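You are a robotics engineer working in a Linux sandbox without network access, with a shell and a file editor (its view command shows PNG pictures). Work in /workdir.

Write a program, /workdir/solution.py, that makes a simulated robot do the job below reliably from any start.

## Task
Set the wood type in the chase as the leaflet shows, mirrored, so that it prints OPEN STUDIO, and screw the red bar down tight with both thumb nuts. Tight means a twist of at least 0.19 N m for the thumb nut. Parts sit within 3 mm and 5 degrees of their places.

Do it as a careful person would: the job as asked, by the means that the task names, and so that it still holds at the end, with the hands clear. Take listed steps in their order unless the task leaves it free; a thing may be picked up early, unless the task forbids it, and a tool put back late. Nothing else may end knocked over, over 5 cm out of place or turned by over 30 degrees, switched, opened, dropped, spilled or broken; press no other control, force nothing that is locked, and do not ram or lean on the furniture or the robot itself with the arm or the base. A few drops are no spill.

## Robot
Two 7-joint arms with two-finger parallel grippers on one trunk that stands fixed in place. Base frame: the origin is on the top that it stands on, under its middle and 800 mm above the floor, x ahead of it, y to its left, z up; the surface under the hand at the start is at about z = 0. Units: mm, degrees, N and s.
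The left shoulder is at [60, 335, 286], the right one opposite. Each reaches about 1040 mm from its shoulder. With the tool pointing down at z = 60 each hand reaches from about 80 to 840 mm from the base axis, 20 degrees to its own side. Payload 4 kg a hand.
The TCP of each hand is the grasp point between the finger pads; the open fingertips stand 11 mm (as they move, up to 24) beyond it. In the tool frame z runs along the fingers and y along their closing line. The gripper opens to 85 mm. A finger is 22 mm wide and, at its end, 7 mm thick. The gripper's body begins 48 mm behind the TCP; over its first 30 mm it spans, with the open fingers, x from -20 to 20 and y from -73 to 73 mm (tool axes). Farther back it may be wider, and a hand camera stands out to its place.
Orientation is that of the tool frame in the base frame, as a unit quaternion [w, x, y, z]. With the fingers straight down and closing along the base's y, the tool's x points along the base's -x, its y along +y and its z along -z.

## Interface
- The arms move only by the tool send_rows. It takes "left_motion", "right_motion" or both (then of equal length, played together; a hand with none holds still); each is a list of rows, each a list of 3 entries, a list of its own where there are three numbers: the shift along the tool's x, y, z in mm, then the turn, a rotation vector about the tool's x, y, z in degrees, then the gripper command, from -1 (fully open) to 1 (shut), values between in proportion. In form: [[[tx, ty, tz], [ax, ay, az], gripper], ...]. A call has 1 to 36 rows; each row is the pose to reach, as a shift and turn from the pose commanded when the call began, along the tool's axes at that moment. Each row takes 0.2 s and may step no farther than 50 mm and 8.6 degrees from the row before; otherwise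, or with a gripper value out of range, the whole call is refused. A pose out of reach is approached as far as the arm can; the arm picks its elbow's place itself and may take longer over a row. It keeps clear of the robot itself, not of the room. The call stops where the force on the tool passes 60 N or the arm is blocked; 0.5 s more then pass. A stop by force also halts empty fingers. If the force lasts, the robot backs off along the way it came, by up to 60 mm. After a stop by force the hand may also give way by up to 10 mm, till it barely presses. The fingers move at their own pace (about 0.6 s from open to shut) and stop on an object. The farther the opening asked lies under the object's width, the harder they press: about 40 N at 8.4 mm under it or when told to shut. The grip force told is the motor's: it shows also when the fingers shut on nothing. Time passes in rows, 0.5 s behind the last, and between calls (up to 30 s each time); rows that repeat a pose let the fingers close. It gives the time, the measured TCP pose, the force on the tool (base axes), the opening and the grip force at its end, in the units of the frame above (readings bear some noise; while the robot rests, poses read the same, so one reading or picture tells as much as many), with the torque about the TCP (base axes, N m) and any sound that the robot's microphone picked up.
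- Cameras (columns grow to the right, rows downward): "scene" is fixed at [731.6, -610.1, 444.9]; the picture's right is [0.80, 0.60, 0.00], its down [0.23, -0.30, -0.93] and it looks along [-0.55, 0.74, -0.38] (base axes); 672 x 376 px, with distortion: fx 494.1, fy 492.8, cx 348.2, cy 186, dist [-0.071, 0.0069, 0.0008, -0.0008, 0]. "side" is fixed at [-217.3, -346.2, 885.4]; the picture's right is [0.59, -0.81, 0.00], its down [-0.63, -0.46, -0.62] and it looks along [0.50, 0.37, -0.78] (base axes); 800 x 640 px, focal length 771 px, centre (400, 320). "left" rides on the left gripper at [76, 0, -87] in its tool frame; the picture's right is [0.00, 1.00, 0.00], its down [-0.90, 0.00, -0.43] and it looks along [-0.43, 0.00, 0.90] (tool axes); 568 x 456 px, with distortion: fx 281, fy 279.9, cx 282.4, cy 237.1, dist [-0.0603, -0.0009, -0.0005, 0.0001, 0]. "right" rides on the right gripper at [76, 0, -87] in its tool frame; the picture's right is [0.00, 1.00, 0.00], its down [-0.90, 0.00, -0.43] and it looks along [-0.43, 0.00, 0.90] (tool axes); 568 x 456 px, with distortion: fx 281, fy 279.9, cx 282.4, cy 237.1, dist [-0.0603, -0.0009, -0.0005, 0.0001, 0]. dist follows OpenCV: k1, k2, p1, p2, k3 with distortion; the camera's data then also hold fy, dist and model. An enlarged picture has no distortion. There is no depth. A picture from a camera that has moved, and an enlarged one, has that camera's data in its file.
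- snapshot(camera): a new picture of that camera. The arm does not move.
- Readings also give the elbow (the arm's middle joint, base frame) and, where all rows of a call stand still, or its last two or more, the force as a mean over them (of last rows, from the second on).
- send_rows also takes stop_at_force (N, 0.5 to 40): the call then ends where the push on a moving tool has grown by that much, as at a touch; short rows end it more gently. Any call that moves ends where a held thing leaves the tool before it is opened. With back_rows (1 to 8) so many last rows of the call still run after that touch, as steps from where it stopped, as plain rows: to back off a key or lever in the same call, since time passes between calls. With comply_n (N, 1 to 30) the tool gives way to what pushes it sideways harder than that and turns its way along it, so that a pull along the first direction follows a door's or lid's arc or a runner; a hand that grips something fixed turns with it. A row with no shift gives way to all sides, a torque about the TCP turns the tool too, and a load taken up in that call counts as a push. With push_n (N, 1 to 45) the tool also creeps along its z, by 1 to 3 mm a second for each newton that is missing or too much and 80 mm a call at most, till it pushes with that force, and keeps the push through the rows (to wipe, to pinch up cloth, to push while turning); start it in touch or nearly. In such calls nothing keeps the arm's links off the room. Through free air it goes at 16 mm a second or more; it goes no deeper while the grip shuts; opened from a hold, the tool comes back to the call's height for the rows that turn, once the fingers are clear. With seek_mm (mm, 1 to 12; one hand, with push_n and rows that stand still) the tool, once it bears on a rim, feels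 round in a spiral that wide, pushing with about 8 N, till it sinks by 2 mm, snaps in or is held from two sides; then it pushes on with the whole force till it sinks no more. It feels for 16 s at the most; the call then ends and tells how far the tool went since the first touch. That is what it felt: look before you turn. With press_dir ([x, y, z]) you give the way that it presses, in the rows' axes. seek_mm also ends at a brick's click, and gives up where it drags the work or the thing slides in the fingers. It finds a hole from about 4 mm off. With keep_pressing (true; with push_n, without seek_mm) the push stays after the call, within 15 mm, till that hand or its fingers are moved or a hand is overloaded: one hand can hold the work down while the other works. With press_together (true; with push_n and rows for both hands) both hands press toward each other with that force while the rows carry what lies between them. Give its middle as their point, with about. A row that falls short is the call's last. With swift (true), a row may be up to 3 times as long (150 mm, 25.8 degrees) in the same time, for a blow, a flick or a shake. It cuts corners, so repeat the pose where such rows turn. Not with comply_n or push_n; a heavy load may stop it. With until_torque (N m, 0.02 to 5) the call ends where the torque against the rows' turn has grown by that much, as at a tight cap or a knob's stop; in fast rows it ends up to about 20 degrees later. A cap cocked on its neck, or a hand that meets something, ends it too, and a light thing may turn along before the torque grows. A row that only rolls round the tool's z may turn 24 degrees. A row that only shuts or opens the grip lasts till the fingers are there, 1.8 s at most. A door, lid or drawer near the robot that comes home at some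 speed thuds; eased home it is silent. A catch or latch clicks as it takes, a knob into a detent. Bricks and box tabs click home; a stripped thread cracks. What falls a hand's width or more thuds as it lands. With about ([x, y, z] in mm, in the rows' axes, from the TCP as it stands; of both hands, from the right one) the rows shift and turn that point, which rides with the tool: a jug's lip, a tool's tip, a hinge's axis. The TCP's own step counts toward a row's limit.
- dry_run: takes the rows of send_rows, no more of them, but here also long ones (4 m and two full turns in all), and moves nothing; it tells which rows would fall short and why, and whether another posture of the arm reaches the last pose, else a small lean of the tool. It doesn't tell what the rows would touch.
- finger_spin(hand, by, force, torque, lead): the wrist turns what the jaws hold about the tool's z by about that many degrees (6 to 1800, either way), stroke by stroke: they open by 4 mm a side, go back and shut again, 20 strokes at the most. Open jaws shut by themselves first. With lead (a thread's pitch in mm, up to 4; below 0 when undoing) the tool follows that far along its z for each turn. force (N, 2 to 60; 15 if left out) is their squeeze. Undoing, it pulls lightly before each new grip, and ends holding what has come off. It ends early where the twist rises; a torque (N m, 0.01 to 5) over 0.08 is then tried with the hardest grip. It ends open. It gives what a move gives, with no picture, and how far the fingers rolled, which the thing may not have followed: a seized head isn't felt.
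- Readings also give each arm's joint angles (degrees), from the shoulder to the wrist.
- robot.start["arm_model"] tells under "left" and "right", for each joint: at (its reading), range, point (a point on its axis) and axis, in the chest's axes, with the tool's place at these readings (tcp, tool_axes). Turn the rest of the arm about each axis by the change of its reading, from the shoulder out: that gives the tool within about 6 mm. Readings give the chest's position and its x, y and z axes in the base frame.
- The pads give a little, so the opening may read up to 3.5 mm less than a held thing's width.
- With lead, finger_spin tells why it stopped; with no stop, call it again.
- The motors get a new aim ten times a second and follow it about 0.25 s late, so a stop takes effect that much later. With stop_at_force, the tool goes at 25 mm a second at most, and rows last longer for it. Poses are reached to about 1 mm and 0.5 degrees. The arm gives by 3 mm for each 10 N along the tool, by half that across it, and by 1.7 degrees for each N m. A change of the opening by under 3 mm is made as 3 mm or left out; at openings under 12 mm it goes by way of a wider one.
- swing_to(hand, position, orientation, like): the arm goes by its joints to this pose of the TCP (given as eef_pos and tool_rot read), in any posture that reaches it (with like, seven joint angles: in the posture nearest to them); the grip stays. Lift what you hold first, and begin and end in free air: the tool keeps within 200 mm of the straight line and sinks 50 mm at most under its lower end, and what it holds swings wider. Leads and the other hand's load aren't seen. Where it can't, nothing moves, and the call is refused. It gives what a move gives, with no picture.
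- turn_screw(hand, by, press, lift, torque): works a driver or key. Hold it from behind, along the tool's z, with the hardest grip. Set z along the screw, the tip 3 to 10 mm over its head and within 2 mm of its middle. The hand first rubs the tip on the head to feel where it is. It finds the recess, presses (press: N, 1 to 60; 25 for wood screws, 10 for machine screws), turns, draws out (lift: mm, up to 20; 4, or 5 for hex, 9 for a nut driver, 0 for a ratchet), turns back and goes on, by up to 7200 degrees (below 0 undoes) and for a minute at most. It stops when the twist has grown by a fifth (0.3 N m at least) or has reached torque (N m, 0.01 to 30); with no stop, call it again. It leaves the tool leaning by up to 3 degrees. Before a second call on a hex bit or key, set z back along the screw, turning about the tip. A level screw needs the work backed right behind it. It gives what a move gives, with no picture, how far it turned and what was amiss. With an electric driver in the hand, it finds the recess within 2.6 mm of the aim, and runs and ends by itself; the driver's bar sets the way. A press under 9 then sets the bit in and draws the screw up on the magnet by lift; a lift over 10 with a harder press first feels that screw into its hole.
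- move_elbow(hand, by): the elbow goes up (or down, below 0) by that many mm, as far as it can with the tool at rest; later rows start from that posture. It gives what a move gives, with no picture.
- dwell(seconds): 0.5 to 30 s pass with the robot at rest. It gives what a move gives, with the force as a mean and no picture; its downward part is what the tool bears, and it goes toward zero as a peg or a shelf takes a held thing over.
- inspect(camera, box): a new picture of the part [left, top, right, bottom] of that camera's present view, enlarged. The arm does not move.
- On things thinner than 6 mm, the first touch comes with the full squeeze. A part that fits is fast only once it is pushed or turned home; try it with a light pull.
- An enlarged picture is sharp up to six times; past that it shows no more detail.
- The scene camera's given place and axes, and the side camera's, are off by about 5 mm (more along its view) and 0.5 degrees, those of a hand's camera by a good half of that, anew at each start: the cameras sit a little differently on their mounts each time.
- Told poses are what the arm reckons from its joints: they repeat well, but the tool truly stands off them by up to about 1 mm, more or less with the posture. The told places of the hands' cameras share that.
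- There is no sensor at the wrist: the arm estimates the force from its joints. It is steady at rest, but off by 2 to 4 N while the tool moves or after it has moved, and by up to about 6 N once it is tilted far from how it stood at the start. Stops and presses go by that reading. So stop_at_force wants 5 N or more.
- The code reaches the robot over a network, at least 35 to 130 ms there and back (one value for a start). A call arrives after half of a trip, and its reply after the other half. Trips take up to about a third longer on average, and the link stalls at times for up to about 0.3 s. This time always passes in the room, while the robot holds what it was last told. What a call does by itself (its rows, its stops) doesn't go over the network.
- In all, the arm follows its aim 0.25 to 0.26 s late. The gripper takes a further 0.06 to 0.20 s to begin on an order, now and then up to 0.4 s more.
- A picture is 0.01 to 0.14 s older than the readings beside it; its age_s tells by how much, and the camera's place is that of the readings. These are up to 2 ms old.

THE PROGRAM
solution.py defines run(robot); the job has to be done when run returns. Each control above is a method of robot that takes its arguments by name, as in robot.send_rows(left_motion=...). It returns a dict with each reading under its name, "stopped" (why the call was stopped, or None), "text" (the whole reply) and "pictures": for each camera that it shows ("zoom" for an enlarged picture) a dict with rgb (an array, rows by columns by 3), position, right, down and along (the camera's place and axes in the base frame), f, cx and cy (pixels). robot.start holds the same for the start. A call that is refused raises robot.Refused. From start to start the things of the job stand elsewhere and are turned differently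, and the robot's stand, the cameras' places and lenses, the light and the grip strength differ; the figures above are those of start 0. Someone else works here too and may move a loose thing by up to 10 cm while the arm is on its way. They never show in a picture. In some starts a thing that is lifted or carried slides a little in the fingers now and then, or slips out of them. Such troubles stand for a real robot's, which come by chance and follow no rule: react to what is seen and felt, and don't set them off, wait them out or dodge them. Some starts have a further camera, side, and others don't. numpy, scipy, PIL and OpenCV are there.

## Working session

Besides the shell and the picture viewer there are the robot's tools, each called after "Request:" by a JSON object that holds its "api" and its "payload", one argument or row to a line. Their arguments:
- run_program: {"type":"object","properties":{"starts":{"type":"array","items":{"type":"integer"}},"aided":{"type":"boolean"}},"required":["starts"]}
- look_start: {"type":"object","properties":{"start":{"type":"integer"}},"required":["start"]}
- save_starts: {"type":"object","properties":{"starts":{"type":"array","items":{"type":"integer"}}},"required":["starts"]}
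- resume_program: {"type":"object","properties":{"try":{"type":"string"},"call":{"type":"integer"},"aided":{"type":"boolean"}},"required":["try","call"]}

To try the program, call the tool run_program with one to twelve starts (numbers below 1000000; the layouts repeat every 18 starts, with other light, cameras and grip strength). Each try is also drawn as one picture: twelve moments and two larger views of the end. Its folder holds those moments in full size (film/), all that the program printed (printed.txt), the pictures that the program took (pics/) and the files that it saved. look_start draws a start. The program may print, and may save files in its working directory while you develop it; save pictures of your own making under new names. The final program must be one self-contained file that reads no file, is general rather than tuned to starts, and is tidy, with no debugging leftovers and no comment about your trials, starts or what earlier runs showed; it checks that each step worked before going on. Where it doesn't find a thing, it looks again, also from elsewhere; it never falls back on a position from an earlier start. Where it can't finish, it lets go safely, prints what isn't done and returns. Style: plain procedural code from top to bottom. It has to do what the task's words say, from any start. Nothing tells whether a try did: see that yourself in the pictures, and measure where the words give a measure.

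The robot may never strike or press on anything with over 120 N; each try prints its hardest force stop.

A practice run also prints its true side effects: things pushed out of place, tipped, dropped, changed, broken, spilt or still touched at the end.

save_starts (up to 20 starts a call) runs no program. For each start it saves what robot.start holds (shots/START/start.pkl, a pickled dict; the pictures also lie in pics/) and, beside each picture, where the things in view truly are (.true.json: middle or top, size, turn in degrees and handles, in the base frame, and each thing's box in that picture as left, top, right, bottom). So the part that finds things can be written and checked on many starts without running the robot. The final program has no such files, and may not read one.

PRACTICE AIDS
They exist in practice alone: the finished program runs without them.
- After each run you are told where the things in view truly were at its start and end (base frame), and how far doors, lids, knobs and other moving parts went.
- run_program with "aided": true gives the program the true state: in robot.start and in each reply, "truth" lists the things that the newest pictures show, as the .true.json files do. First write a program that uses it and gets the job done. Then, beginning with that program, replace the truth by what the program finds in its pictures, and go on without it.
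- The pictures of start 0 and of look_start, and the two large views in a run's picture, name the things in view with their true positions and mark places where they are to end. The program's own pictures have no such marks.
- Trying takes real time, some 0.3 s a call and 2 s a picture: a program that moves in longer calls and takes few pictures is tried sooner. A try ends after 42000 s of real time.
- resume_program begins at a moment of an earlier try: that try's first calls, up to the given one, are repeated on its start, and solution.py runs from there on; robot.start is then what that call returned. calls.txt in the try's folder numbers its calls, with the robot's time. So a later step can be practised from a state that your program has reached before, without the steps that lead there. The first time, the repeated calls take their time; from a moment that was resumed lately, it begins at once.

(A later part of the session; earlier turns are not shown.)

```bash
cd /workdir && cat build.sh && wc -l src/*.py dev/*.py
```

```text
#!/bin/bash
# build.sh [extra dev files]: solution.py = src/*.py + dev/debug.py + extras
cd /workdir; cat src/*.py dev/debug.py "$@" > solution.py; python3 -m py_compile solution.py && wc -l solution.py
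   44 src/00_head.py
   63 src/10_geometry.py
   84 src/20_arm.py
  164 src/25_space.py
  102 src/30_models.py
  108 src/40_vision.py
   57 src/45_search.py
   86 src/48_find.py
  106 src/50_survey.py
   35 src/55_room.py
   40 dev/base0.py
   13 dev/data.py
   28 dev/debug.py
   68 dev/fit0.py
   27 dev/k1.py
   30 dev/lib.py
   13 dev/m1.py
   18 dev/m2.py
   22 dev/m3.py
   28 dev/m4.py
   27 dev/m5.py
   28 dev/mv.py
    8 dev/rect.py
    9 dev/sheet.py
   22 dev/t_bar.py
   20 dev/t_cal.py
   30 dev/t_survey.py
 1280 total
```

```bash
cd /workdir && cat src/00_head.py src/10_geometry.py src/20_arm.py src/25_space.py
```

```text
"""Sets OPEN STUDIO in wood type, mirrored, in the chase and screws the red bar down. Units: mm, degrees, N."""
from itertools import product

import cv2
import numpy as np
from numpy.linalg import norm
from scipy.optimize import least_squares
from scipy.spatial import KDTree
from scipy.spatial.transform import Rotation

X, Y, Z = np.eye(3)

# The robot.
HANDS = ("right", "left")
SIDE = {"right": -1, "left": 1}
DOWN = np.diag([-1.0, 1.0, -1.0])
JOINT_LIMITS = np.array([160, 110, 75, 144, 130, 112, 165])
OPEN, SHUT = 85, 0

# The things. A part's frame is at its middle, with y toward a letter's top. The chase's frame is at the middle of its
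# floor, with x toward the head wall.
WIDTHS = {"O": 34, "P": 30, "E": 26, "N": 33, "S": 29, "T": 28, "U": 31, "D": 32, "I": 13}
SIZES = {letter: (width, 42, 23) for letter, width in WIDTHS.items()}
SIZES.update(spacer=(22, 42, 16), strip=(169, 13, 16), bar=(169, 46, 9), nut=(26, 26, 13), chase=(161, 194, 12))
RELIEF, WALL, BOARD, FLOOR, HEAD, INNER = 3, 12, 9, 12, 68.5, 85
STUDS = np.array([(-64.6, -44, 21.7), (-64.6, 44, 21.7)])
BOARD_BOX = np.array([(-100, -310, -FLOOR), (125, 310, BOARD - FLOOR)])
CHASE_BOXES = np.array([((HEAD, -97, -3), (80.5, 97, WALL)), ((-80.5, -97, -3), (HEAD, -INNER, WALL)),
                        ((-80.5, INNER, -3), (HEAD, 97, WALL))] + [(top - (4, 4, top[2]), top + (4, 4, 0)) for top in STUDS])

# The forme: its lines from the robot's right to its left, and the twist that the nuts get (N m).
LINES = (["spacer", *"OPEN", "spacer"], [*"STUDIO"])
TIGHT = 0.26

# A picture is read into maps: eight for the directions of edges, then one for each colour.
INK, WOOD, PALE, BRASS, RED = range(8, 13)

# How firmly a fit holds a pose's shifts and turns.
FREE = (0.05,) * 6
LEVEL = (0.05, 0.05, 100, 100, 100, 0.05)

# The turns that bring each side of a box up, its face first.
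FACES = [Rotation.from_euler("xy", angles, degrees=True).as_matrix()
         for angles in ((0, 0), (0, 90), (0, -90), (90, 0), (-90, 0), (180, 0))]
# ---------------------------------------------------------------- geometry

def turn(axis, degrees):
    return cv2.Rodrigues(np.radians(degrees) * np.asarray(axis, float))[0]


def turn_vector(R):
    return Rotation.from_matrix(R).as_rotvec(degrees=True)


def frame(R=np.eye(3), p=(0, 0, 0)):
    T = np.eye(4)
    T[:3, :3], T[:3, 3] = R, p
    return T


def shift(x=0, y=0, z=0):
    return frame(p=(x, y, z))


def twist(x):
    """The pose of a shift (mm) and a rotation vector (degrees)."""
    return frame(turn(x[3:6], 1), x[:3])


def inverse(T):
    return frame(T[:3, :3].T, -T[:3, :3].T @ T[:3, 3])


def apply(T, points):
    return np.asarray(points, float) @ T[:3, :3].T + T[:3, 3]


def apart(A, B):
    """The distance (mm) and the angle (degrees) between two poses."""
    return norm(A[:3, 3] - B[:3, 3]), norm(turn_vector(A[:3, :3].T @ B[:3, :3]))


def heading(T):
    return np.degrees(np.arctan2(T[1, 0] - T[0, 1], T[0, 0] + T[1, 1]))


def slope(direction):
    """The angle of a unit vector from straight up."""
    return np.degrees(np.arccos(np.clip(direction[2], -1, 1)))


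def corners(low, high):
    return np.array(list(product(*zip(low, high))), float)


def box_distance(points, low, high):
    """The signed distance of points from a box."""
    out = np.maximum(low - points, points - high)
    return norm(np.maximum(out, 0), axis=-1) + np.minimum(out.max(-1), 0)


def box_surface(low, high, step):
    axes = [np.linspace(a, b, int((b - a) / step) + 2) for a, b in zip(low, high)]
    grid = np.stack(np.meshgrid(*axes), -1).reshape(-1, 3)
    return grid[((grid == low) | (grid == high)).any(1)]


# ---------------------------------------------------------------- arm model

def chain(job, hand, angles):
    """The tool's pose and each joint's place and axis at these joint angles."""
    model = job["robot"].start["arm_model"][hand]
    T = frame(np.array(job["reading"]["chest axes"]).T, job["reading"]["chest position"])
    places, axes = [], []
    for angle, at, point, axis in zip(angles, model["at"], model["point"], model["axis"]):
        places.append(T[:3, :3] @ point + T[:3, 3])
        axes.append(T[:3, :3] @ axis)
        R = turn(axis, angle - at)
        T = T @ frame(R, point - R @ point)
    return T @ frame(np.array(model["tool_axes"]).T, model["tcp"]), np.array(places), np.array(axes)


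def track(job, hand, angles, goal, rounds=2):
    """The joint angles that reach a near pose with the least motion, as the arm's controller does; or None."""
    angles = np.array(angles, float)
    for _ in range(rounds):
        T, places, axes = chain(job, hand, angles)
        error = np.r_[(goal[:3, 3] - T[:3, 3]) / 300, cv2.Rodrigues(goal[:3, :3] @ T[:3, :3].T)[0][:, 0]]
        J = np.r_[np.cross(axes, T[:3, 3] - places).T / 300, axes.T]
        angles += np.degrees(J.T @ np.linalg.solve(J @ J.T + 1e-4 * np.eye(6), error))
    return angles if norm(error) < 0.03 else None


def comfortable(angles, spare=0):
    """Whether the elbow is up and all joints are clear of their ends."""
    return (angles is not None and (np.abs(angles) <= JOINT_LIMITS - spare * np.array([1, 0, 1, 0.1, 1, 0.5, 1])).all()
            and angles[1] > -5 and angles[3] > 14 + spare / 2)


def posture(job, hand, goal):
    """The joint angles that reach a pose with the elbow on top, or None."""
    upright, places, axes = chain(job, hand, np.zeros(7))
    upper, fore, wrist = np.diff([places[1, 2], places[3, 2], places[5, 2], upright[2, 3]])
    reach = apply(goal, (0, 0, -wrist)) - places[1]
    span = norm(reach)
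    if not upper - fore < span < upper + fore:
        return None
    azimuth = np.degrees(np.arctan2(reach[1], reach[0]))
    lean = slope(reach / span) - np.degrees(np.arccos((upper ** 2 + span ** 2 - fore ** 2) / (2 * upper * span)))
    bend = np.degrees(np.arccos((span ** 2 - upper ** 2 - fore ** 2) / (2 * upper * fore)))
    rest = (turn(Z, azimuth) @ turn(Y, lean + bend)).T @ goal[:3, :3] @ upright[:3, :3].T
    swivel = (np.degrees(np.arctan2(rest[1, 2], rest[0, 2])) + 90) % 180 - 90
    rest = turn(Z, -swivel) @ rest
    angles = np.array([azimuth, lean, 0, bend, swivel, np.degrees(np.arctan2(rest[0, 2], rest[2, 2])),
                       np.degrees(np.arctan2(rest[1, 0], rest[1, 1]))])
    angles[::2] *= np.sign(axes[::2, 2])
    angles = track(job, hand, angles, goal, 4)
    return angles if comfortable(angles, 12) else None


def tool_pose(job, hand):
    w, x, y, z = job["reading"][hand + "_tool_rot"]
    return frame(Rotation.from_quat([x, y, z, w]).as_matrix(), job["reading"][hand + "_eef_pos"])


def joint_angles(job, hand):
    return np.array(job["reading"][hand + "_joint angles"])


def finger_gap(job, hand):
    return job["reading"][hand + "_finger_gap"]


def finger_tip(opening):
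    """How far the fingertips stand beyond the TCP: they swing on links 57.5 mm long."""
    return np.sqrt(57.5 ** 2 - (opening / 2 - 5.7) ** 2) - 33


def hand_boxes(opening):
    """The hand as boxes (low and high corner) in the tool frame. The two pads come first."""
    tip, y = finger_tip(opening), opening / 2
    finger = [((-11, y, tip - 38), (11, y + 7.5, tip)), ((-7.5, y, tip - 38), (7.5, y + 13.5, tip - 6)),
              ((-14, y - 4, tip - 60), (14, y + 31, tip - 38))]
    boxes = []
    for low, high in finger:
        boxes += [(low, high), ((low[0], -high[1], low[2]), (high[0], -low[1], high[2]))]
    boxes += [((-20, -62 - y / 4, -96), (20, 62 + y / 4, -46)), ((-47, -42, -150), (38, 42, -82)),
              ((38, -24, -125), (98, 24, -82)), ((35, -46, -170), (79, 46, -136)), ((-44, -44, -350), (44, 44, -150))]
    return np.array(boxes, float)




# ---------------------------------------------------------------- free space

def part_boxes(kind):
    half = np.array(SIZES[kind]) / 2
    if kind in WIDTHS:
        return [(-half, half - RELIEF * Z), ((2.3, 2.3, 0) - half, half - (2.3, 2.3, 0))]
    return [(-half, half)]


def solids(job, but=None):
    """The chase and the parts whose places are known, each as a pose and a box's corners."""
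    return [(job["chase"], *box) for box in CHASE_BOXES if job["chase"] is not None] + [
        (part["pose"], *box) for part in job["parts"] if part is not but and part["pose"] is not None
        for box in part_boxes(part["kind"])]


def ground(job, points):
    """The height of the table, the board or the chase's floor under points."""
    if job["chase"] is None:
        return np.full(len(points), FLOOR)
    local = apply(inverse(job["chase"]), points)[:, :2]
    on_board = box_distance(local, BOARD_BOX[0, :2], BOARD_BOX[1, :2]) < 0
    return np.where((np.abs(local) < np.array(SIZES["chase"][:2]) / 2).all(1), FLOOR, BOARD * on_board)


def obstacles(job, hand, but=None):
    """What a hand must keep clear of, as balls (middle and radius): the things, the room and the robot itself."""
    groups = [(apply(T, box_surface(low, high, 4)), 0) for T, low, high in solids(job, but)] + [(job["room"], 4)]
    if job["chase"] is not None:
        rim = box_surface(*BOARD_BOX, 4)
        groups.append((apply(job["chase"], rim[box_distance(rim[:, :2], *BOARD_BOX[:, :2]) > -1]), 0))
    groups.append((np.linspace(0 * Z, 900 * Z, 46), 60))
    for arm in HANDS:
        tool, places, _ = chain(job, arm, joint_angles(job, arm))
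        groups.append((np.linspace(places[1] * (1, 1, 0), places[1], 16), 60))
        if arm != hand:
            joints = [places[1], places[3], places[5], tool[:3, 3]]
            groups += [(np.linspace(a, b, 20), radius) for a, b, radius in zip(joints, joints[1:], (72, 65, 110))]
    return np.vstack([np.c_[points, np.full(len(points), radius)] for points, radius in groups])


def clearance(job, balls, tool, boxes):
    """How far boxes in the tool's frame stay from the balls and the ground, up to 30 mm."""
    local = apply(inverse(tool), balls[:, :3])
    points = apply(tool, np.vstack([corners(*box) for box in boxes]))
    gap = min((points[:, 2] - ground(job, points)).min(), 30)
    near = box_distance(local, boxes[:, 0].min(0), boxes[:, 1].max(0)) - balls[:, 3] < gap
    local, radii = local[near], balls[near, 3]
    return min((box_distance(local, *box) - radii).min(initial=gap) for box in boxes)


def load_boxes(job, hand):
    """The hand as it is, with what it holds."""
    boxes = hand_boxes(finger_gap(job, hand))
    if job["held"] is None or job["held"]["hand"] != hand:
        return boxes
    half = np.array(SIZES[job["held"]["kind"]]) / 2
    points = apply(job["held"]["pose"], corners(-half, half))
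    return np.vstack([boxes, [(points.min(0), points.max(0))]])


# ---------------------------------------------------------------- moving

def line(start, goal, step=45, long_way=False):
    """Poses at even steps from one pose to another. The long way, the tool rolls round the other side."""
    change = start[:3, :3].T @ goal[:3, :3]
    roll = heading(change)
    lean = turn_vector(change @ turn(Z, -roll))
    roll -= long_way * np.copysign(360, roll)
    count = int(max(norm(goal[:3, 3] - start[:3, 3]) / step, (abs(roll) + norm(lean)) / 8.3)) + 1
    return [frame(start[:3, :3] @ turn(lean, k) @ turn(Z, roll * k), (1 - k) * start[:3, 3] + k * goal[:3, 3])
            for k in np.arange(1, count + 1) / count]


def send(job, hand, poses, opening=None, **options):
    """Moves the tool through poses, with a new opening if one is given. Tells whether nothing stopped it."""
    if opening is not None:
        job["opening"][hand] = opening
    grip = float(np.clip(1 - job["opening"][hand] / 42.5, -1, 1))
    for first in range(0, len(poses), 36):
        steps = inverse(tool_pose(job, hand)) @ np.array(poses[first:first + 36])
        rows = [[T[:3, 3].tolist(), turn_vector(T[:3, :3]).tolist(), grip] for T in steps]
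        job["reading"] = job["robot"].send_rows(**{hand + "_motion": rows}, **options)
        if job["reading"]["stopped"]:
            return False
    return True


def straight(job, hand, goal, step=25, opening=None, **options):
    return send(job, hand, line(tool_pose(job, hand), goal, step) + [goal], opening, **options)


def set_fingers(job, hand, opening):
    send(job, hand, [tool_pose(job, hand)] * 2, opening)


def settle(job, hand, goal):
    """Takes out what is left of a move's error. For free air only."""
    for _ in range(4):
        distance, angle = apart(tool_pose(job, hand), goal)
        if distance < 0.25 and angle < 0.15:
            break
        straight(job, hand, goal)


def route(job, hand, goal):
    """Poses that lead to a goal clear of everything and within the joints' ranges, or None."""
    start, balls, boxes = tool_pose(job, hand), obstacles(job, hand), load_boxes(job, hand)
    needed = min(12, clearance(job, balls, start, boxes) - 1, clearance(job, balls, goal, boxes) - 1)
    ways = [[]]
    for height, hub in product((0, 200, 300), (None, (380, 0), (400, 250 * SIDE[hand]), (400, -150 * SIDE[hand]))):
        up, over = (shift(z=max(height - T[2, 3], 0)) @ T for T in (start, goal))
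        middle = [frame(turn(Z, heading(T @ frame(DOWN))) @ DOWN, (*hub, max(height, 130))) for T in (up, over)] if hub else []
        ways.append([up, *middle, over])
    for way, long_way in product(ways, (False, True)):
        stops = [start, *way, goal]
        poses = [T for k, (a, b) in enumerate(zip(stops, stops[1:])) if max(apart(a, b)) > 0.01
                 for T in line(a, b, 35, long_way and k == len(way) // 2)]
        angles = joint_angles(job, hand)
        for T in poses:
            before, angles = angles, track(job, hand, angles, T)
            if not comfortable(angles) or np.abs(angles - before).max() > 25 or clearance(job, balls, T, boxes) < needed:
                break
        else:
            return poses
    return None


def swing(job, hand, goal):
    """Goes to a high pose by the joints, ending with the elbow on top."""
    x, y, z, w = Rotation.from_matrix(goal[:3, :3]).as_quat()
    job["reading"] = job["robot"].swing_to(hand=hand, position=goal[:3, 3].tolist(), orientation=[w, x, y, z],
                                           like=posture(job, hand, goal).tolist())


def go(job, hand, goal, opening=None):
    """Travels to a pose in free air. Tells whether the tool got there."""
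    if abs(joint_angles(job, hand)[2]) > 30:
        job["reading"] = job["robot"].move_elbow(hand=hand, by=300)
    poses = route(job, hand, goal)
    if poses is None or not send(job, hand, poses + [goal] * 2, opening):
        return False
    distance, angle = apart(tool_pose(job, hand), goal)
    return distance < 4 and angle < 3


def side_pose(hand, x, y, z=350):
    """The tool pointing down, on the hand's own side for y above zero, with its camera looking outward."""
    return frame(turn(Z, 90 * SIDE[hand]) @ DOWN, (x, y * SIDE[hand], z))


def park(job, hand):
    """Takes a hand up and out to its own side."""
    home = side_pose(hand, 330, 560)
    if apart(tool_pose(job, hand), home)[0] > 10 and not go(job, hand, home):
        straight(job, hand, shift(z=home[2, 3] - tool_pose(job, hand)[2, 3]) @ tool_pose(job, hand), 45)
        swing(job, hand, home)


def use(job, hand):
    """Makes room for a hand by parking the other."""
    park(job, HANDS[hand == HANDS[0]])
```

```bash
cd /workdir && cat src/30_models.py src/40_vision.py src/45_search.py src/48_find.py
```

```text
# ---------------------------------------------------------------- models of the things

def rectangle(x, y, width, height):
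    return [(x + i * width / 2, y + j * height / 2) for i, j in ((1, 1), (-1, 1), (-1, -1), (1, -1))]


def circle(x, y, radius):
    return [(x + radius * np.cos(a), y + radius * np.sin(a)) for a in np.radians(np.arange(0, 360, 22.5))]


def glyph(letter):
    """The outlines of a mirrored letter: counter-clockwise round the ink, clockwise round a counter."""
    a, b, s, c = WIDTHS[letter] / 2 - 2.35, 18.8, 6.3, 5.6
    counter = rectangle(0, 0, 2 * (a - s), 2 * (b - s))[::-1]
    half = {"O": [(a, c - b), (a, b - c), (a - c, b), (c - a, b)],
            "I": [(a, -b), (a, b)],
            "N": [(a, -b), (a, b), (a - s, b), (s - a, -4.8), (s - a, b)],
            "S": [(a, c - b), (a, s - b), (s - a, s - b), (s - a, -s / 2), (a - c, -s / 2), (a, c - s / 2),
                  (a, b - c), (a - c, b), (c - a, b)]}
    if letter in half:
        return [half[letter] + [(-x, -y) for x, y in half[letter]]] + [counter] * (letter == "O")
    return {"D": [[(a, b), (c - a, b), (-a, b - c), (-a, c - b), (c - a, -b), (a, -b)], counter],
            "U": [[(-a, b), (-a, c - b), (c - a, -b), (a - c, -b), (a, c - b), (a, b), (a - s, b), (a - s, s - b),
                   (s - a, s - b), (s - a, b)]],
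            "P": [[(a, b), (c - a, b), (-a, b - c), (-a, 1.1), (c - a, -4.6), (a - s, -4.6), (a - s, -b), (a, -b)],
                  rectangle(0, 7.1, 2 * (a - s), 10.8)[::-1]],
            "E": [[(a, b), (-a, b), (-a, b - s), (a - s, b - s), (a - s, s / 2), (3.2 - a, s / 2), (3.2 - a, -s / 2),
                   (a - s, -s / 2), (a - s, s - b), (-a, s - b), (-a, -b), (a, -b)]],
            "T": [[(a, b), (-a, b), (-a, b - s), (-s / 2, b - s), (-s / 2, -b), (s / 2, -b), (s / 2, b - s),
                   (a, b - s)]]}[letter]


def prism(outline, bottom, top, step, colour, style="free", radius=0.0):
    """The marks on an upright prism's edges and sides.

    A mark is a row: its place, the edge's direction, the normals of the two faces that meet there, the edge's radius,
    the fewest and the most of these faces that face the camera when the mark shows, and its colour (0 on an edge).
    A dark "relief" shows only its far top edge and its near foot, and a "hole" only its rim.
    """
    ring = np.c_[outline, np.zeros(len(outline))]
    sides = np.roll(ring, -1, 0) - ring
    normals = np.cross(sides, Z) / norm(sides, axis=1)[:, None]
    marks = []
    for corner, side, out, before in zip(ring, sides, normals, np.roll(normals, 1, 0)):
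        count = max(round(norm(side) / step), 1)
        for p in corner + np.outer((np.arange(count) + 0.5) / count, side):
            along = side / norm(side)
            marks.append(np.r_[p + top * Z, along, out, Z, radius, 1, 1 if style == "relief" else 2, 0])
            if style == "relief":
                marks.append(np.r_[p + bottom * Z, along, out, Z, 0, 2, 2, 0])
            else:
                marks.append(np.r_[p + bottom * Z, along, out, -Z, radius, 2 if style == "hole" else 1, 2, 0])
            if style == "free":
                marks.append(np.r_[p + (top + bottom) / 2 * Z, along, out, out, 0, 2, 2, colour])
        if style == "free":
            sharp = out @ before < 0.5
            for z in np.arange(bottom + step / 2, top, step):
                marks.append(np.r_[corner + z * Z, Z, out, before, radius * sharp, 1, 1 + sharp, 0])
    return marks


def patch(outlines, z, normal, step, colour):
    """The colour marks on the level face within these outlines."""
    shapes = [np.float32(outline) for outline in outlines]
    low, high = np.vstack(shapes).min(0), np.vstack(shapes).max(0)
    marks = []
    for x, y in product(*(np.arange(a + 1.3, b, step) for a, b in zip(low, high))):
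        depths = np.array([cv2.pointPolygonTest(shape, (float(x), float(y)), True) for shape in shapes])
        if (depths > 0).sum() % 2 and np.abs(depths).min() > 1:
            marks.append(np.r_[x, y, z, X, normal, normal, 0, 2, 2, colour])
    return marks


def make_marks(kind):
    """All marks of a thing in its own frame, shuffled."""
    width, length, height = SIZES[kind]
    body, top = rectangle(0, 0, width, length), height / 2
    if kind == "chase":
        foot = -width / 2
        walls = [*body[2:], *body[:2], (foot, INNER), (HEAD, INNER), (HEAD, -INNER), (foot, -INNER)]
        marks = prism(walls, -3, WALL, 7, INK, radius=1) + patch([walls], WALL, Z, 8, INK)
        marks = [mark for mark in marks if mark[2] == WALL or abs(mark[1]) > INNER + 5 or mark[0] > HEAD + 5]
        for x, y, z in STUDS:
            marks += prism(circle(x, y, 3), z, z, 5, INK, "hole")
    elif kind in WIDTHS:
        ink = glyph(kind)
        marks = prism(body, -top, top - RELIEF, 4, WOOD, radius=0.5) + patch([body], -top, -Z, 6, WOOD)
        marks += patch(ink, top, Z, 3.5, INK) + patch([body] + ink, top - RELIEF, Z, 3.5, WOOD)
        for outline in ink:
            marks += prism(outline, top - RELIEF, top, 3.5, WOOD, "relief")
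    else:
        colour = {"nut": BRASS, "bar": RED}.get(kind, PALE)
        holes = {"nut": [circle(0, 0, 4)], "bar": [circle(x, -11, 4.5) for x in (-44, 44)]}.get(kind, [])
        body = circle(0, 0, width / 2) if kind == "nut" else body
        step = 6 if width > 100 else 3
        marks = prism(body, -top, top, step, colour, radius=0.5)
        marks += patch([body] + holes, top, Z, 1.5 * step, colour) + patch([body] + holes, -top, -Z, 1.5 * step, colour)
        for hole in holes:
            marks += prism(hole[::-1], -top, top, step, colour, "hole")
    return np.random.default_rng(0).permutation(np.array(marks))


# ---------------------------------------------------------------- matching models to pictures

def camera(job, view):
    """The pose of a view's camera, with its mount's error taken out."""
    return view["told"] @ job["mounts"][view["hand"]]


def pixels(view, points):
    """Where points, given in the camera's frame, lie in a picture."""
    return points[..., :2] / np.maximum(points[..., 2:], 1) * view["f"] + view["middle"]


def inside(view, places, border):
    return ((places > border) & (places < np.array(view["rgb"].shape[1::-1]) - 1 - border)).all(-1)


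def hidden(points, eye, solids):
    """Which points lie behind or in one of the solids (a pose and a box's corners), seen from the eye."""
    behind = np.zeros(len(points), bool)
    for T, low, high in solids:
        start = apply(inverse(T), eye)
        ray = apply(inverse(T), points) - start + 1e-9
        a, b = (low - start) / ray, (high - start) / ray
        enter, leave = np.minimum(a, b).max(1), np.maximum(a, b).min(1)
        behind |= (enter < leave) & (enter < 1) & (leave > 0)
    return behind


def facing(marks, eyes):
    """For eyes given in the model's frame: which marks show, and whether both of their faces do."""
    count = sum(eyes @ marks[:, k:k + 3].T > (marks[:, :3] * marks[:, k:k + 3]).sum(1) for k in (6, 9))
    return (count >= marks[:, 13]) & (count <= marks[:, 14]), count == 2


def shown_marks(job, view, marks, pose, solids):
    """The marks of a thing that a view shows. A mark on a rounded edge moves to where that edge is seen."""
    seen_from = camera(job, view)
    eye = apply(inverse(pose), seen_from[:3, 3])
    shows, both = facing(marks, eye)
    marks, both = marks[shows], both[shows]
    out = marks[:, 6:9] + marks[:, 9:12]
    grazing = np.cross(eye - marks[:, :3], marks[:, 3:6])
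    grazing *= (np.sign((grazing * out).sum(1)) / norm(grazing, axis=1))[:, None]
    marks[:, :3] += marks[:, 12:13] * (np.where(both[:, None], out * 0.707, grazing) - out)
    points = apply(pose, marks[:, :3])
    keep = inside(view, pixels(view, apply(inverse(seen_from), points)), 4)
    return marks[keep & ~hidden(points, seen_from[:3, 3], [*view["solids"], *solids])]


def edge_planes(view, marks, M, reach):
    """Finds the picture's edge near each edge mark; M takes the marks into the camera's frame.

    Gives the marks' places and the normals of the planes through the camera and those edges.
    """
    marks = marks[marks[:, 15] == 0]
    if not len(marks):
        return np.zeros((2, 0, 3))
    points = apply(M, marks[:, :3])
    places = pixels(view, points)
    along = pixels(view, apply(M, marks[:, :3] + marks[:, 3:6])) - places
    along /= norm(along, axis=1)[:, None]
    across = along[:, ::-1] * (1, -1)
    span = np.maximum(reach * view["f"] / points[:, 2:], 1.5)
    steps = np.arange(-int(span.max()) - 3, int(span.max()) + 4)
    grid = places[:, None] + steps[:, None] * across[:, None]
    profile = sum(cv2.remap(view["tone"], np.float32(grid + k * along[:, None]), None, cv2.INTER_LINEAR,
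                            borderMode=cv2.BORDER_REPLICATE) for k in (-2, 0, 2)) / 3
    rise, steps = norm(profile[:, 2:] - profile[:, :-2], axis=2), steps[2:-2]
    before, here, after = rise[:, :-2], rise[:, 1:-1], rise[:, 2:]
    merit = (here > np.maximum(before, 0.04)) & (here >= after) & (np.abs(steps) <= span + 0.5)
    merit = merit * np.sqrt(here) * np.exp(-(steps / span) ** 2)
    best = np.arange(len(marks)), merit.argmax(1)
    offset = steps[best[1]] + (before - after)[best] / np.minimum(2 * (before - 2 * here + after)[best], -1e-6)
    rays = np.c_[places + offset[:, None] * across - view["middle"], np.full(len(marks), view["f"])]
    normals = np.cross(rays, np.c_[along, np.zeros(len(marks))])
    return np.array([marks[:, :3], normals / norm(normals, axis=1)[:, None]])[:, merit[best] > 0]


def refine(job, views, marks, pose, solids=(), stiffness=FREE, reaches=(3, 2, 1.2, 0.8), axes=np.eye(3)):
    """A model's pose, fitted to the edges in the views. The stiffness holds its shifts and turns along the axes."""
    shown = [shown_marks(job, view, marks, pose, solids) for view in views]
    pivot = frame(axes, apply(pose, marks[:, :3].mean(0)))
    cameras = [inverse(pivot) @ camera(job, view) for view in views]
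    placed, moved, stiffness = inverse(pivot) @ pose, np.zeros(6), np.square(stiffness)
    for reach in reaches:
        J, misses = [], []
        for view, seen, C in zip(views, shown, cameras):
            points, normals = edge_planes(view, seen, inverse(C) @ placed, reach)
            points, normals = apply(placed, points), normals @ C[:3, :3].T
            J.append(np.c_[normals, np.radians(np.cross(points, normals))])
            misses.append(((points - C[:3, 3]) * normals).sum(1))
        J, misses, step = np.vstack(J), np.concatenate(misses), np.zeros(6)
        for width in reach / np.array([2, 3, 4, 4, 4, 4]):
            weighted = J.T / (1 + ((misses + J @ step) / width) ** 2) ** 2
            step = -np.linalg.solve(weighted @ J + np.diag(stiffness), weighted @ misses + stiffness * moved)
        placed, moved = twist(step) @ placed, moved + step
    return pivot @ placed


def make_view(picture, hand, tool, opening):
    rgb = picture["rgb"]
    told = frame(np.array([picture["right"], picture["down"], picture["along"]]).T, picture["position"])
    told[:3, :3] = Rotation.from_matrix(told[:3, :3]).as_matrix()
    return {"rgb": rgb, "tone": np.log(cv2.GaussianBlur(np.float32(rgb), (0, 0), 0.7) + 40), "hand": hand, "told": told,
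            "f": picture["f"], "middle": np.array([picture["cx"], picture["cy"]]) - 0.5,
            "solids": [(tool, low - 1, high + 1) for low, high in hand_boxes(opening)[:7]]}


def read_maps(tone):
    """How much each pixel looks like an edge in each of eight directions, and like each colour."""
    dx, dy = (cv2.Sobel(tone, -1, *order, scale=1 / 4) for order in ((1, 0), (0, 1)))
    xx, xy, yy = (np.einsum("ijk,ijk->ij", a, b) for a, b in ((dx, dx), (dx, dy), (dy, dy)))
    near = np.ones((3, 3), np.uint8)
    strongest = cv2.dilate(xx + yy, near) + 0.06 ** 2
    maps = [cv2.dilate(np.square((xx * s * s - 2 * xy * s * c + yy * c * c) / strongest), near)
            for c, s in np.float32([(np.cos(a), np.sin(a)) for a in np.arange(8) * np.pi / 8])]
    return np.array(maps + colour_maps(tone))


def ramp(value, zero, one):
    return np.clip((value - zero) / (one - zero), 0, 1)


def colour_maps(tone):
    """How much each pixel looks like ink, type wood, pale wood, brass and red paint."""
    red, green, blue = cv2.split(tone)
    u, v = red - green, green - blue
    warm, orange = ramp(u + v, 0.08, 0.2), ramp(u - 0.62 * v, -0.01, 0.035)
    brass, paint = ramp(v - u, 0.22, 0.33), ramp(u - v, 0.12, 0.25)
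    return [ramp(red, 5, 4.75) * ramp(u + v, 0.32, 0.18), warm * orange * (1 - paint),
            warm * (1 - orange) * (1 - brass), brass, paint]


def sweep(job, view, marks, poses, shifts, grain):
    """How well (0 to 1) a view agrees with a model at each of the poses moved by each of the shifts.

    The picture is read at grain mm a pixel; the marks may miss by about as much.
    """
    to_camera = inverse(camera(job, view))
    M = to_camera @ poses
    centre = M[:, :3, 3].mean(0)
    scale = min(centre[2] / view["f"] / grain, 1.5)
    places = pixels(view, marks[:, :3] @ M[:, :3, :3].swapaxes(1, 2) + M[:, None, :3, 3])
    moves = pixels(view, centre + shifts @ to_camera[:3, :3].T) - pixels(view, centre)
    corner = np.floor(places.min((0, 1)) + moves.min(0) - 3 / scale)
    size = np.ceil(places.max((0, 1)) + moves.max(0) + 3 / scale - corner).astype(int)
    window = cv2.getRectSubPix(view["tone"], size, corner + (size - 1) / 2)
    maps = read_maps(cv2.resize(window, None, fx=scale, fy=scale, interpolation=cv2.INTER_AREA if scale < 1 else cv2.INTER_CUBIC))
    along = pixels(view, (marks[:, :3] + marks[:, 3:6]) @ M[:, :3, :3].swapaxes(1, 2) + M[:, None, :3, 3]) - places
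    edge = marks[:, 15] == 0
    layer = np.where(edge, np.round(np.arctan2(along[..., 1], along[..., 0]) * 8 / np.pi) % 8, marks[:, 15])
    first = (np.floor((places - corner + 0.5) * scale) @ (1, maps.shape[2]) + layer * maps[0].size).astype(np.int32)
    steps = (np.round(moves * scale) @ (1, maps.shape[2])).astype(np.int32)
    shows = facing(marks, -np.einsum("nji,nj->ni", M[:, :3, :3], M[:, :3, 3]))[0]
    weights = np.float32(sum(share * (shows & sort) / np.maximum((shows & sort).sum(1, keepdims=True), 1)
                             for share, sort in ((0.6, edge), (0.4, ~edge))))
    return np.array([weight[seen] @ maps.take(start[seen, None] + steps) for weight, seen, start in zip(weights, shows, first)])


def grid(reach, step, axes=(X, Y)):
    """Shifts along the axes, a step apart and up to the reach."""
    count = round(reach / step)
    return np.array(list(product(range(-count, count + 1), repeat=len(axes)))) * step @ np.array(axes)


# ---------------------------------------------------------------- finding things

def views_of(job, views, point, radius, count):
    """The sharpest views, each from another place, that show a ball round the point."""
    ranked = []
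    for view in views:
        seen_from = camera(job, view)
        local = apply(inverse(seen_from), point)
        if local[2] > 30 and inside(view, pixels(view, local), radius * view["f"] / local[2]):
            ranked.append((norm(local) * local[2] / view["f"] / max(seen_from[2, 3] - point[2], 1), seen_from[:3, 3], view))
    chosen = []
    for _, eye, view in sorted(ranked, key=lambda entry: entry[0]):
        if (len(chosen) < count and all(norm(eye - other) > 10 for other, _ in chosen)
                and not hidden(point[None], eye, view["solids"])[0]):
            chosen.append((eye, view))
    return [view for _, view in chosen]


def agreement(job, views, marks, poses, shifts, grain):
    """A sweep's scores over several views. The worst third is left out, since something may stand in the way."""
    scores = np.sort([sweep(job, view, marks, np.array(poses), shifts, grain) for view in views], axis=0)
    return scores[len(views) // 3:].mean(0)


def best_of(job, views, marks, poses, shifts, grain):
    """The best score of a sweep, and its pose."""
    scores = agreement(job, views, marks, poses, shifts, grain)
    i, k = np.unravel_index(scores.argmax(), scores.shape)
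    return scores[i, k], frame(p=shifts[k]) @ poses[i]


def match(job, views, marks, pose, solids=()):
    """How closely (0 to 1) the views agree with a model at a pose."""
    shown = [shown_marks(job, view, marks, pose, solids) for view in views]
    scores = sorted(sweep(job, view, seen, pose[None], np.zeros((1, 3)), 0.45)[0, 0] if len(seen) > 20 else 0
                    for view, seen in zip(views, shown))
    return np.mean(scores[len(views) // 3:])


def lying(job, kind, face, place, yaws, supports):
    """The poses of a thing that lies level at a place with a given side up."""
    lowest = (job["marks"][kind][:, :3] @ face[2]).min()
    return [frame(turn(Z, yaw) @ face, (*place[:2], support - lowest)) for yaw in yaws for support in supports]


def spots(job, views, kind, cells):
    """The places in the cells (64 mm squares) where something like this thing may lie, the likeliest first."""
    radius, marks, found = norm(SIZES[kind][:2]) / 2, job["marks"][kind][:110], []
    step = 4 if radius < 50 else 8
    yaws = [0] if kind == "nut" else np.arange(0, 360 if kind == "chase" else 180, 60 * step / radius)
    shifts = grid(32 + step, step)
    for cell in cells:
        seeing = views_of(job, views, np.r_[cell[:2], 20], 40 + 0.3 * radius, 4)
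        if not seeing:
            continue
        poses = lying(job, kind, np.eye(3), cell, yaws, [BOARD if radius > 50 else BOARD / 2])
        scores = agreement(job, seeing, marks, poses, shifts, step / 2)
        square = scores.max(0).reshape(int(len(shifts) ** 0.5), -1)
        peaks = np.pad((square == cv2.dilate(square, np.ones((5, 5))))[1:-1, 1:-1], 1)
        found += [(scores[:, k].max(), frame(p=shifts[k]) @ poses[scores[:, k].argmax()]) for k in np.flatnonzero(peaks)]
    return sorted(found, key=lambda entry: -entry[0])


def identify(job, views, kinds, guess, faces):
    """Which of these kinds of thing, with one of these sides up, lies about at the guess: score, kind and pose."""
    radius = norm(SIZES[kinds[0]][:2]) / 2
    views = views_of(job, views, guess[:3, 3], min(radius, 40), 5)
    if not views:
        return 0, kinds[0], guess
    sectors = [np.arange(a, a + 90, 10) for a in range(0, 360, 90)]
    if radius > 50:
        sectors = [heading(guess) + a + np.arange(-8, 9, 2) for a in (0, 180)]
    rough = [(*best_of(job, views[:3], job["marks"][kind][:150], lying(job, kind, face, guess[:2, 3], yaws, (0, BOARD)),
                       grid(9, 3), 1.5), kind) for kind, face, yaws in product(kinds, faces, sectors)]
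    found = []
    for _, pose, kind in sorted(rough, key=lambda entry: -entry[0])[:8]:
        marks = job["marks"][kind]
        for tilts, yaw, grain in ((grid(52, 13) if kind == "nut" else grid(30, 15), 10, 1.5), (grid(5, 5), 4, 0.9)):
            poses = [frame(turn(tilt + k * yaw * Z, min(30 / radius, 1)) @ pose[:3, :3], pose[:3, 3])
                     for tilt in tilts for k in (-1, 0, 1)]
            pose = best_of(job, views[:4], marks[:160], poses, grid(4 * grain, 2 * grain, np.eye(3)), grain)[1]
        pose = refine(job, views, marks, pose, reaches=(2, 1.5, 1, 0.8))
        found.append((match(job, views, marks, pose), kind, pose))
    return max(found, key=lambda entry: entry[0])
```

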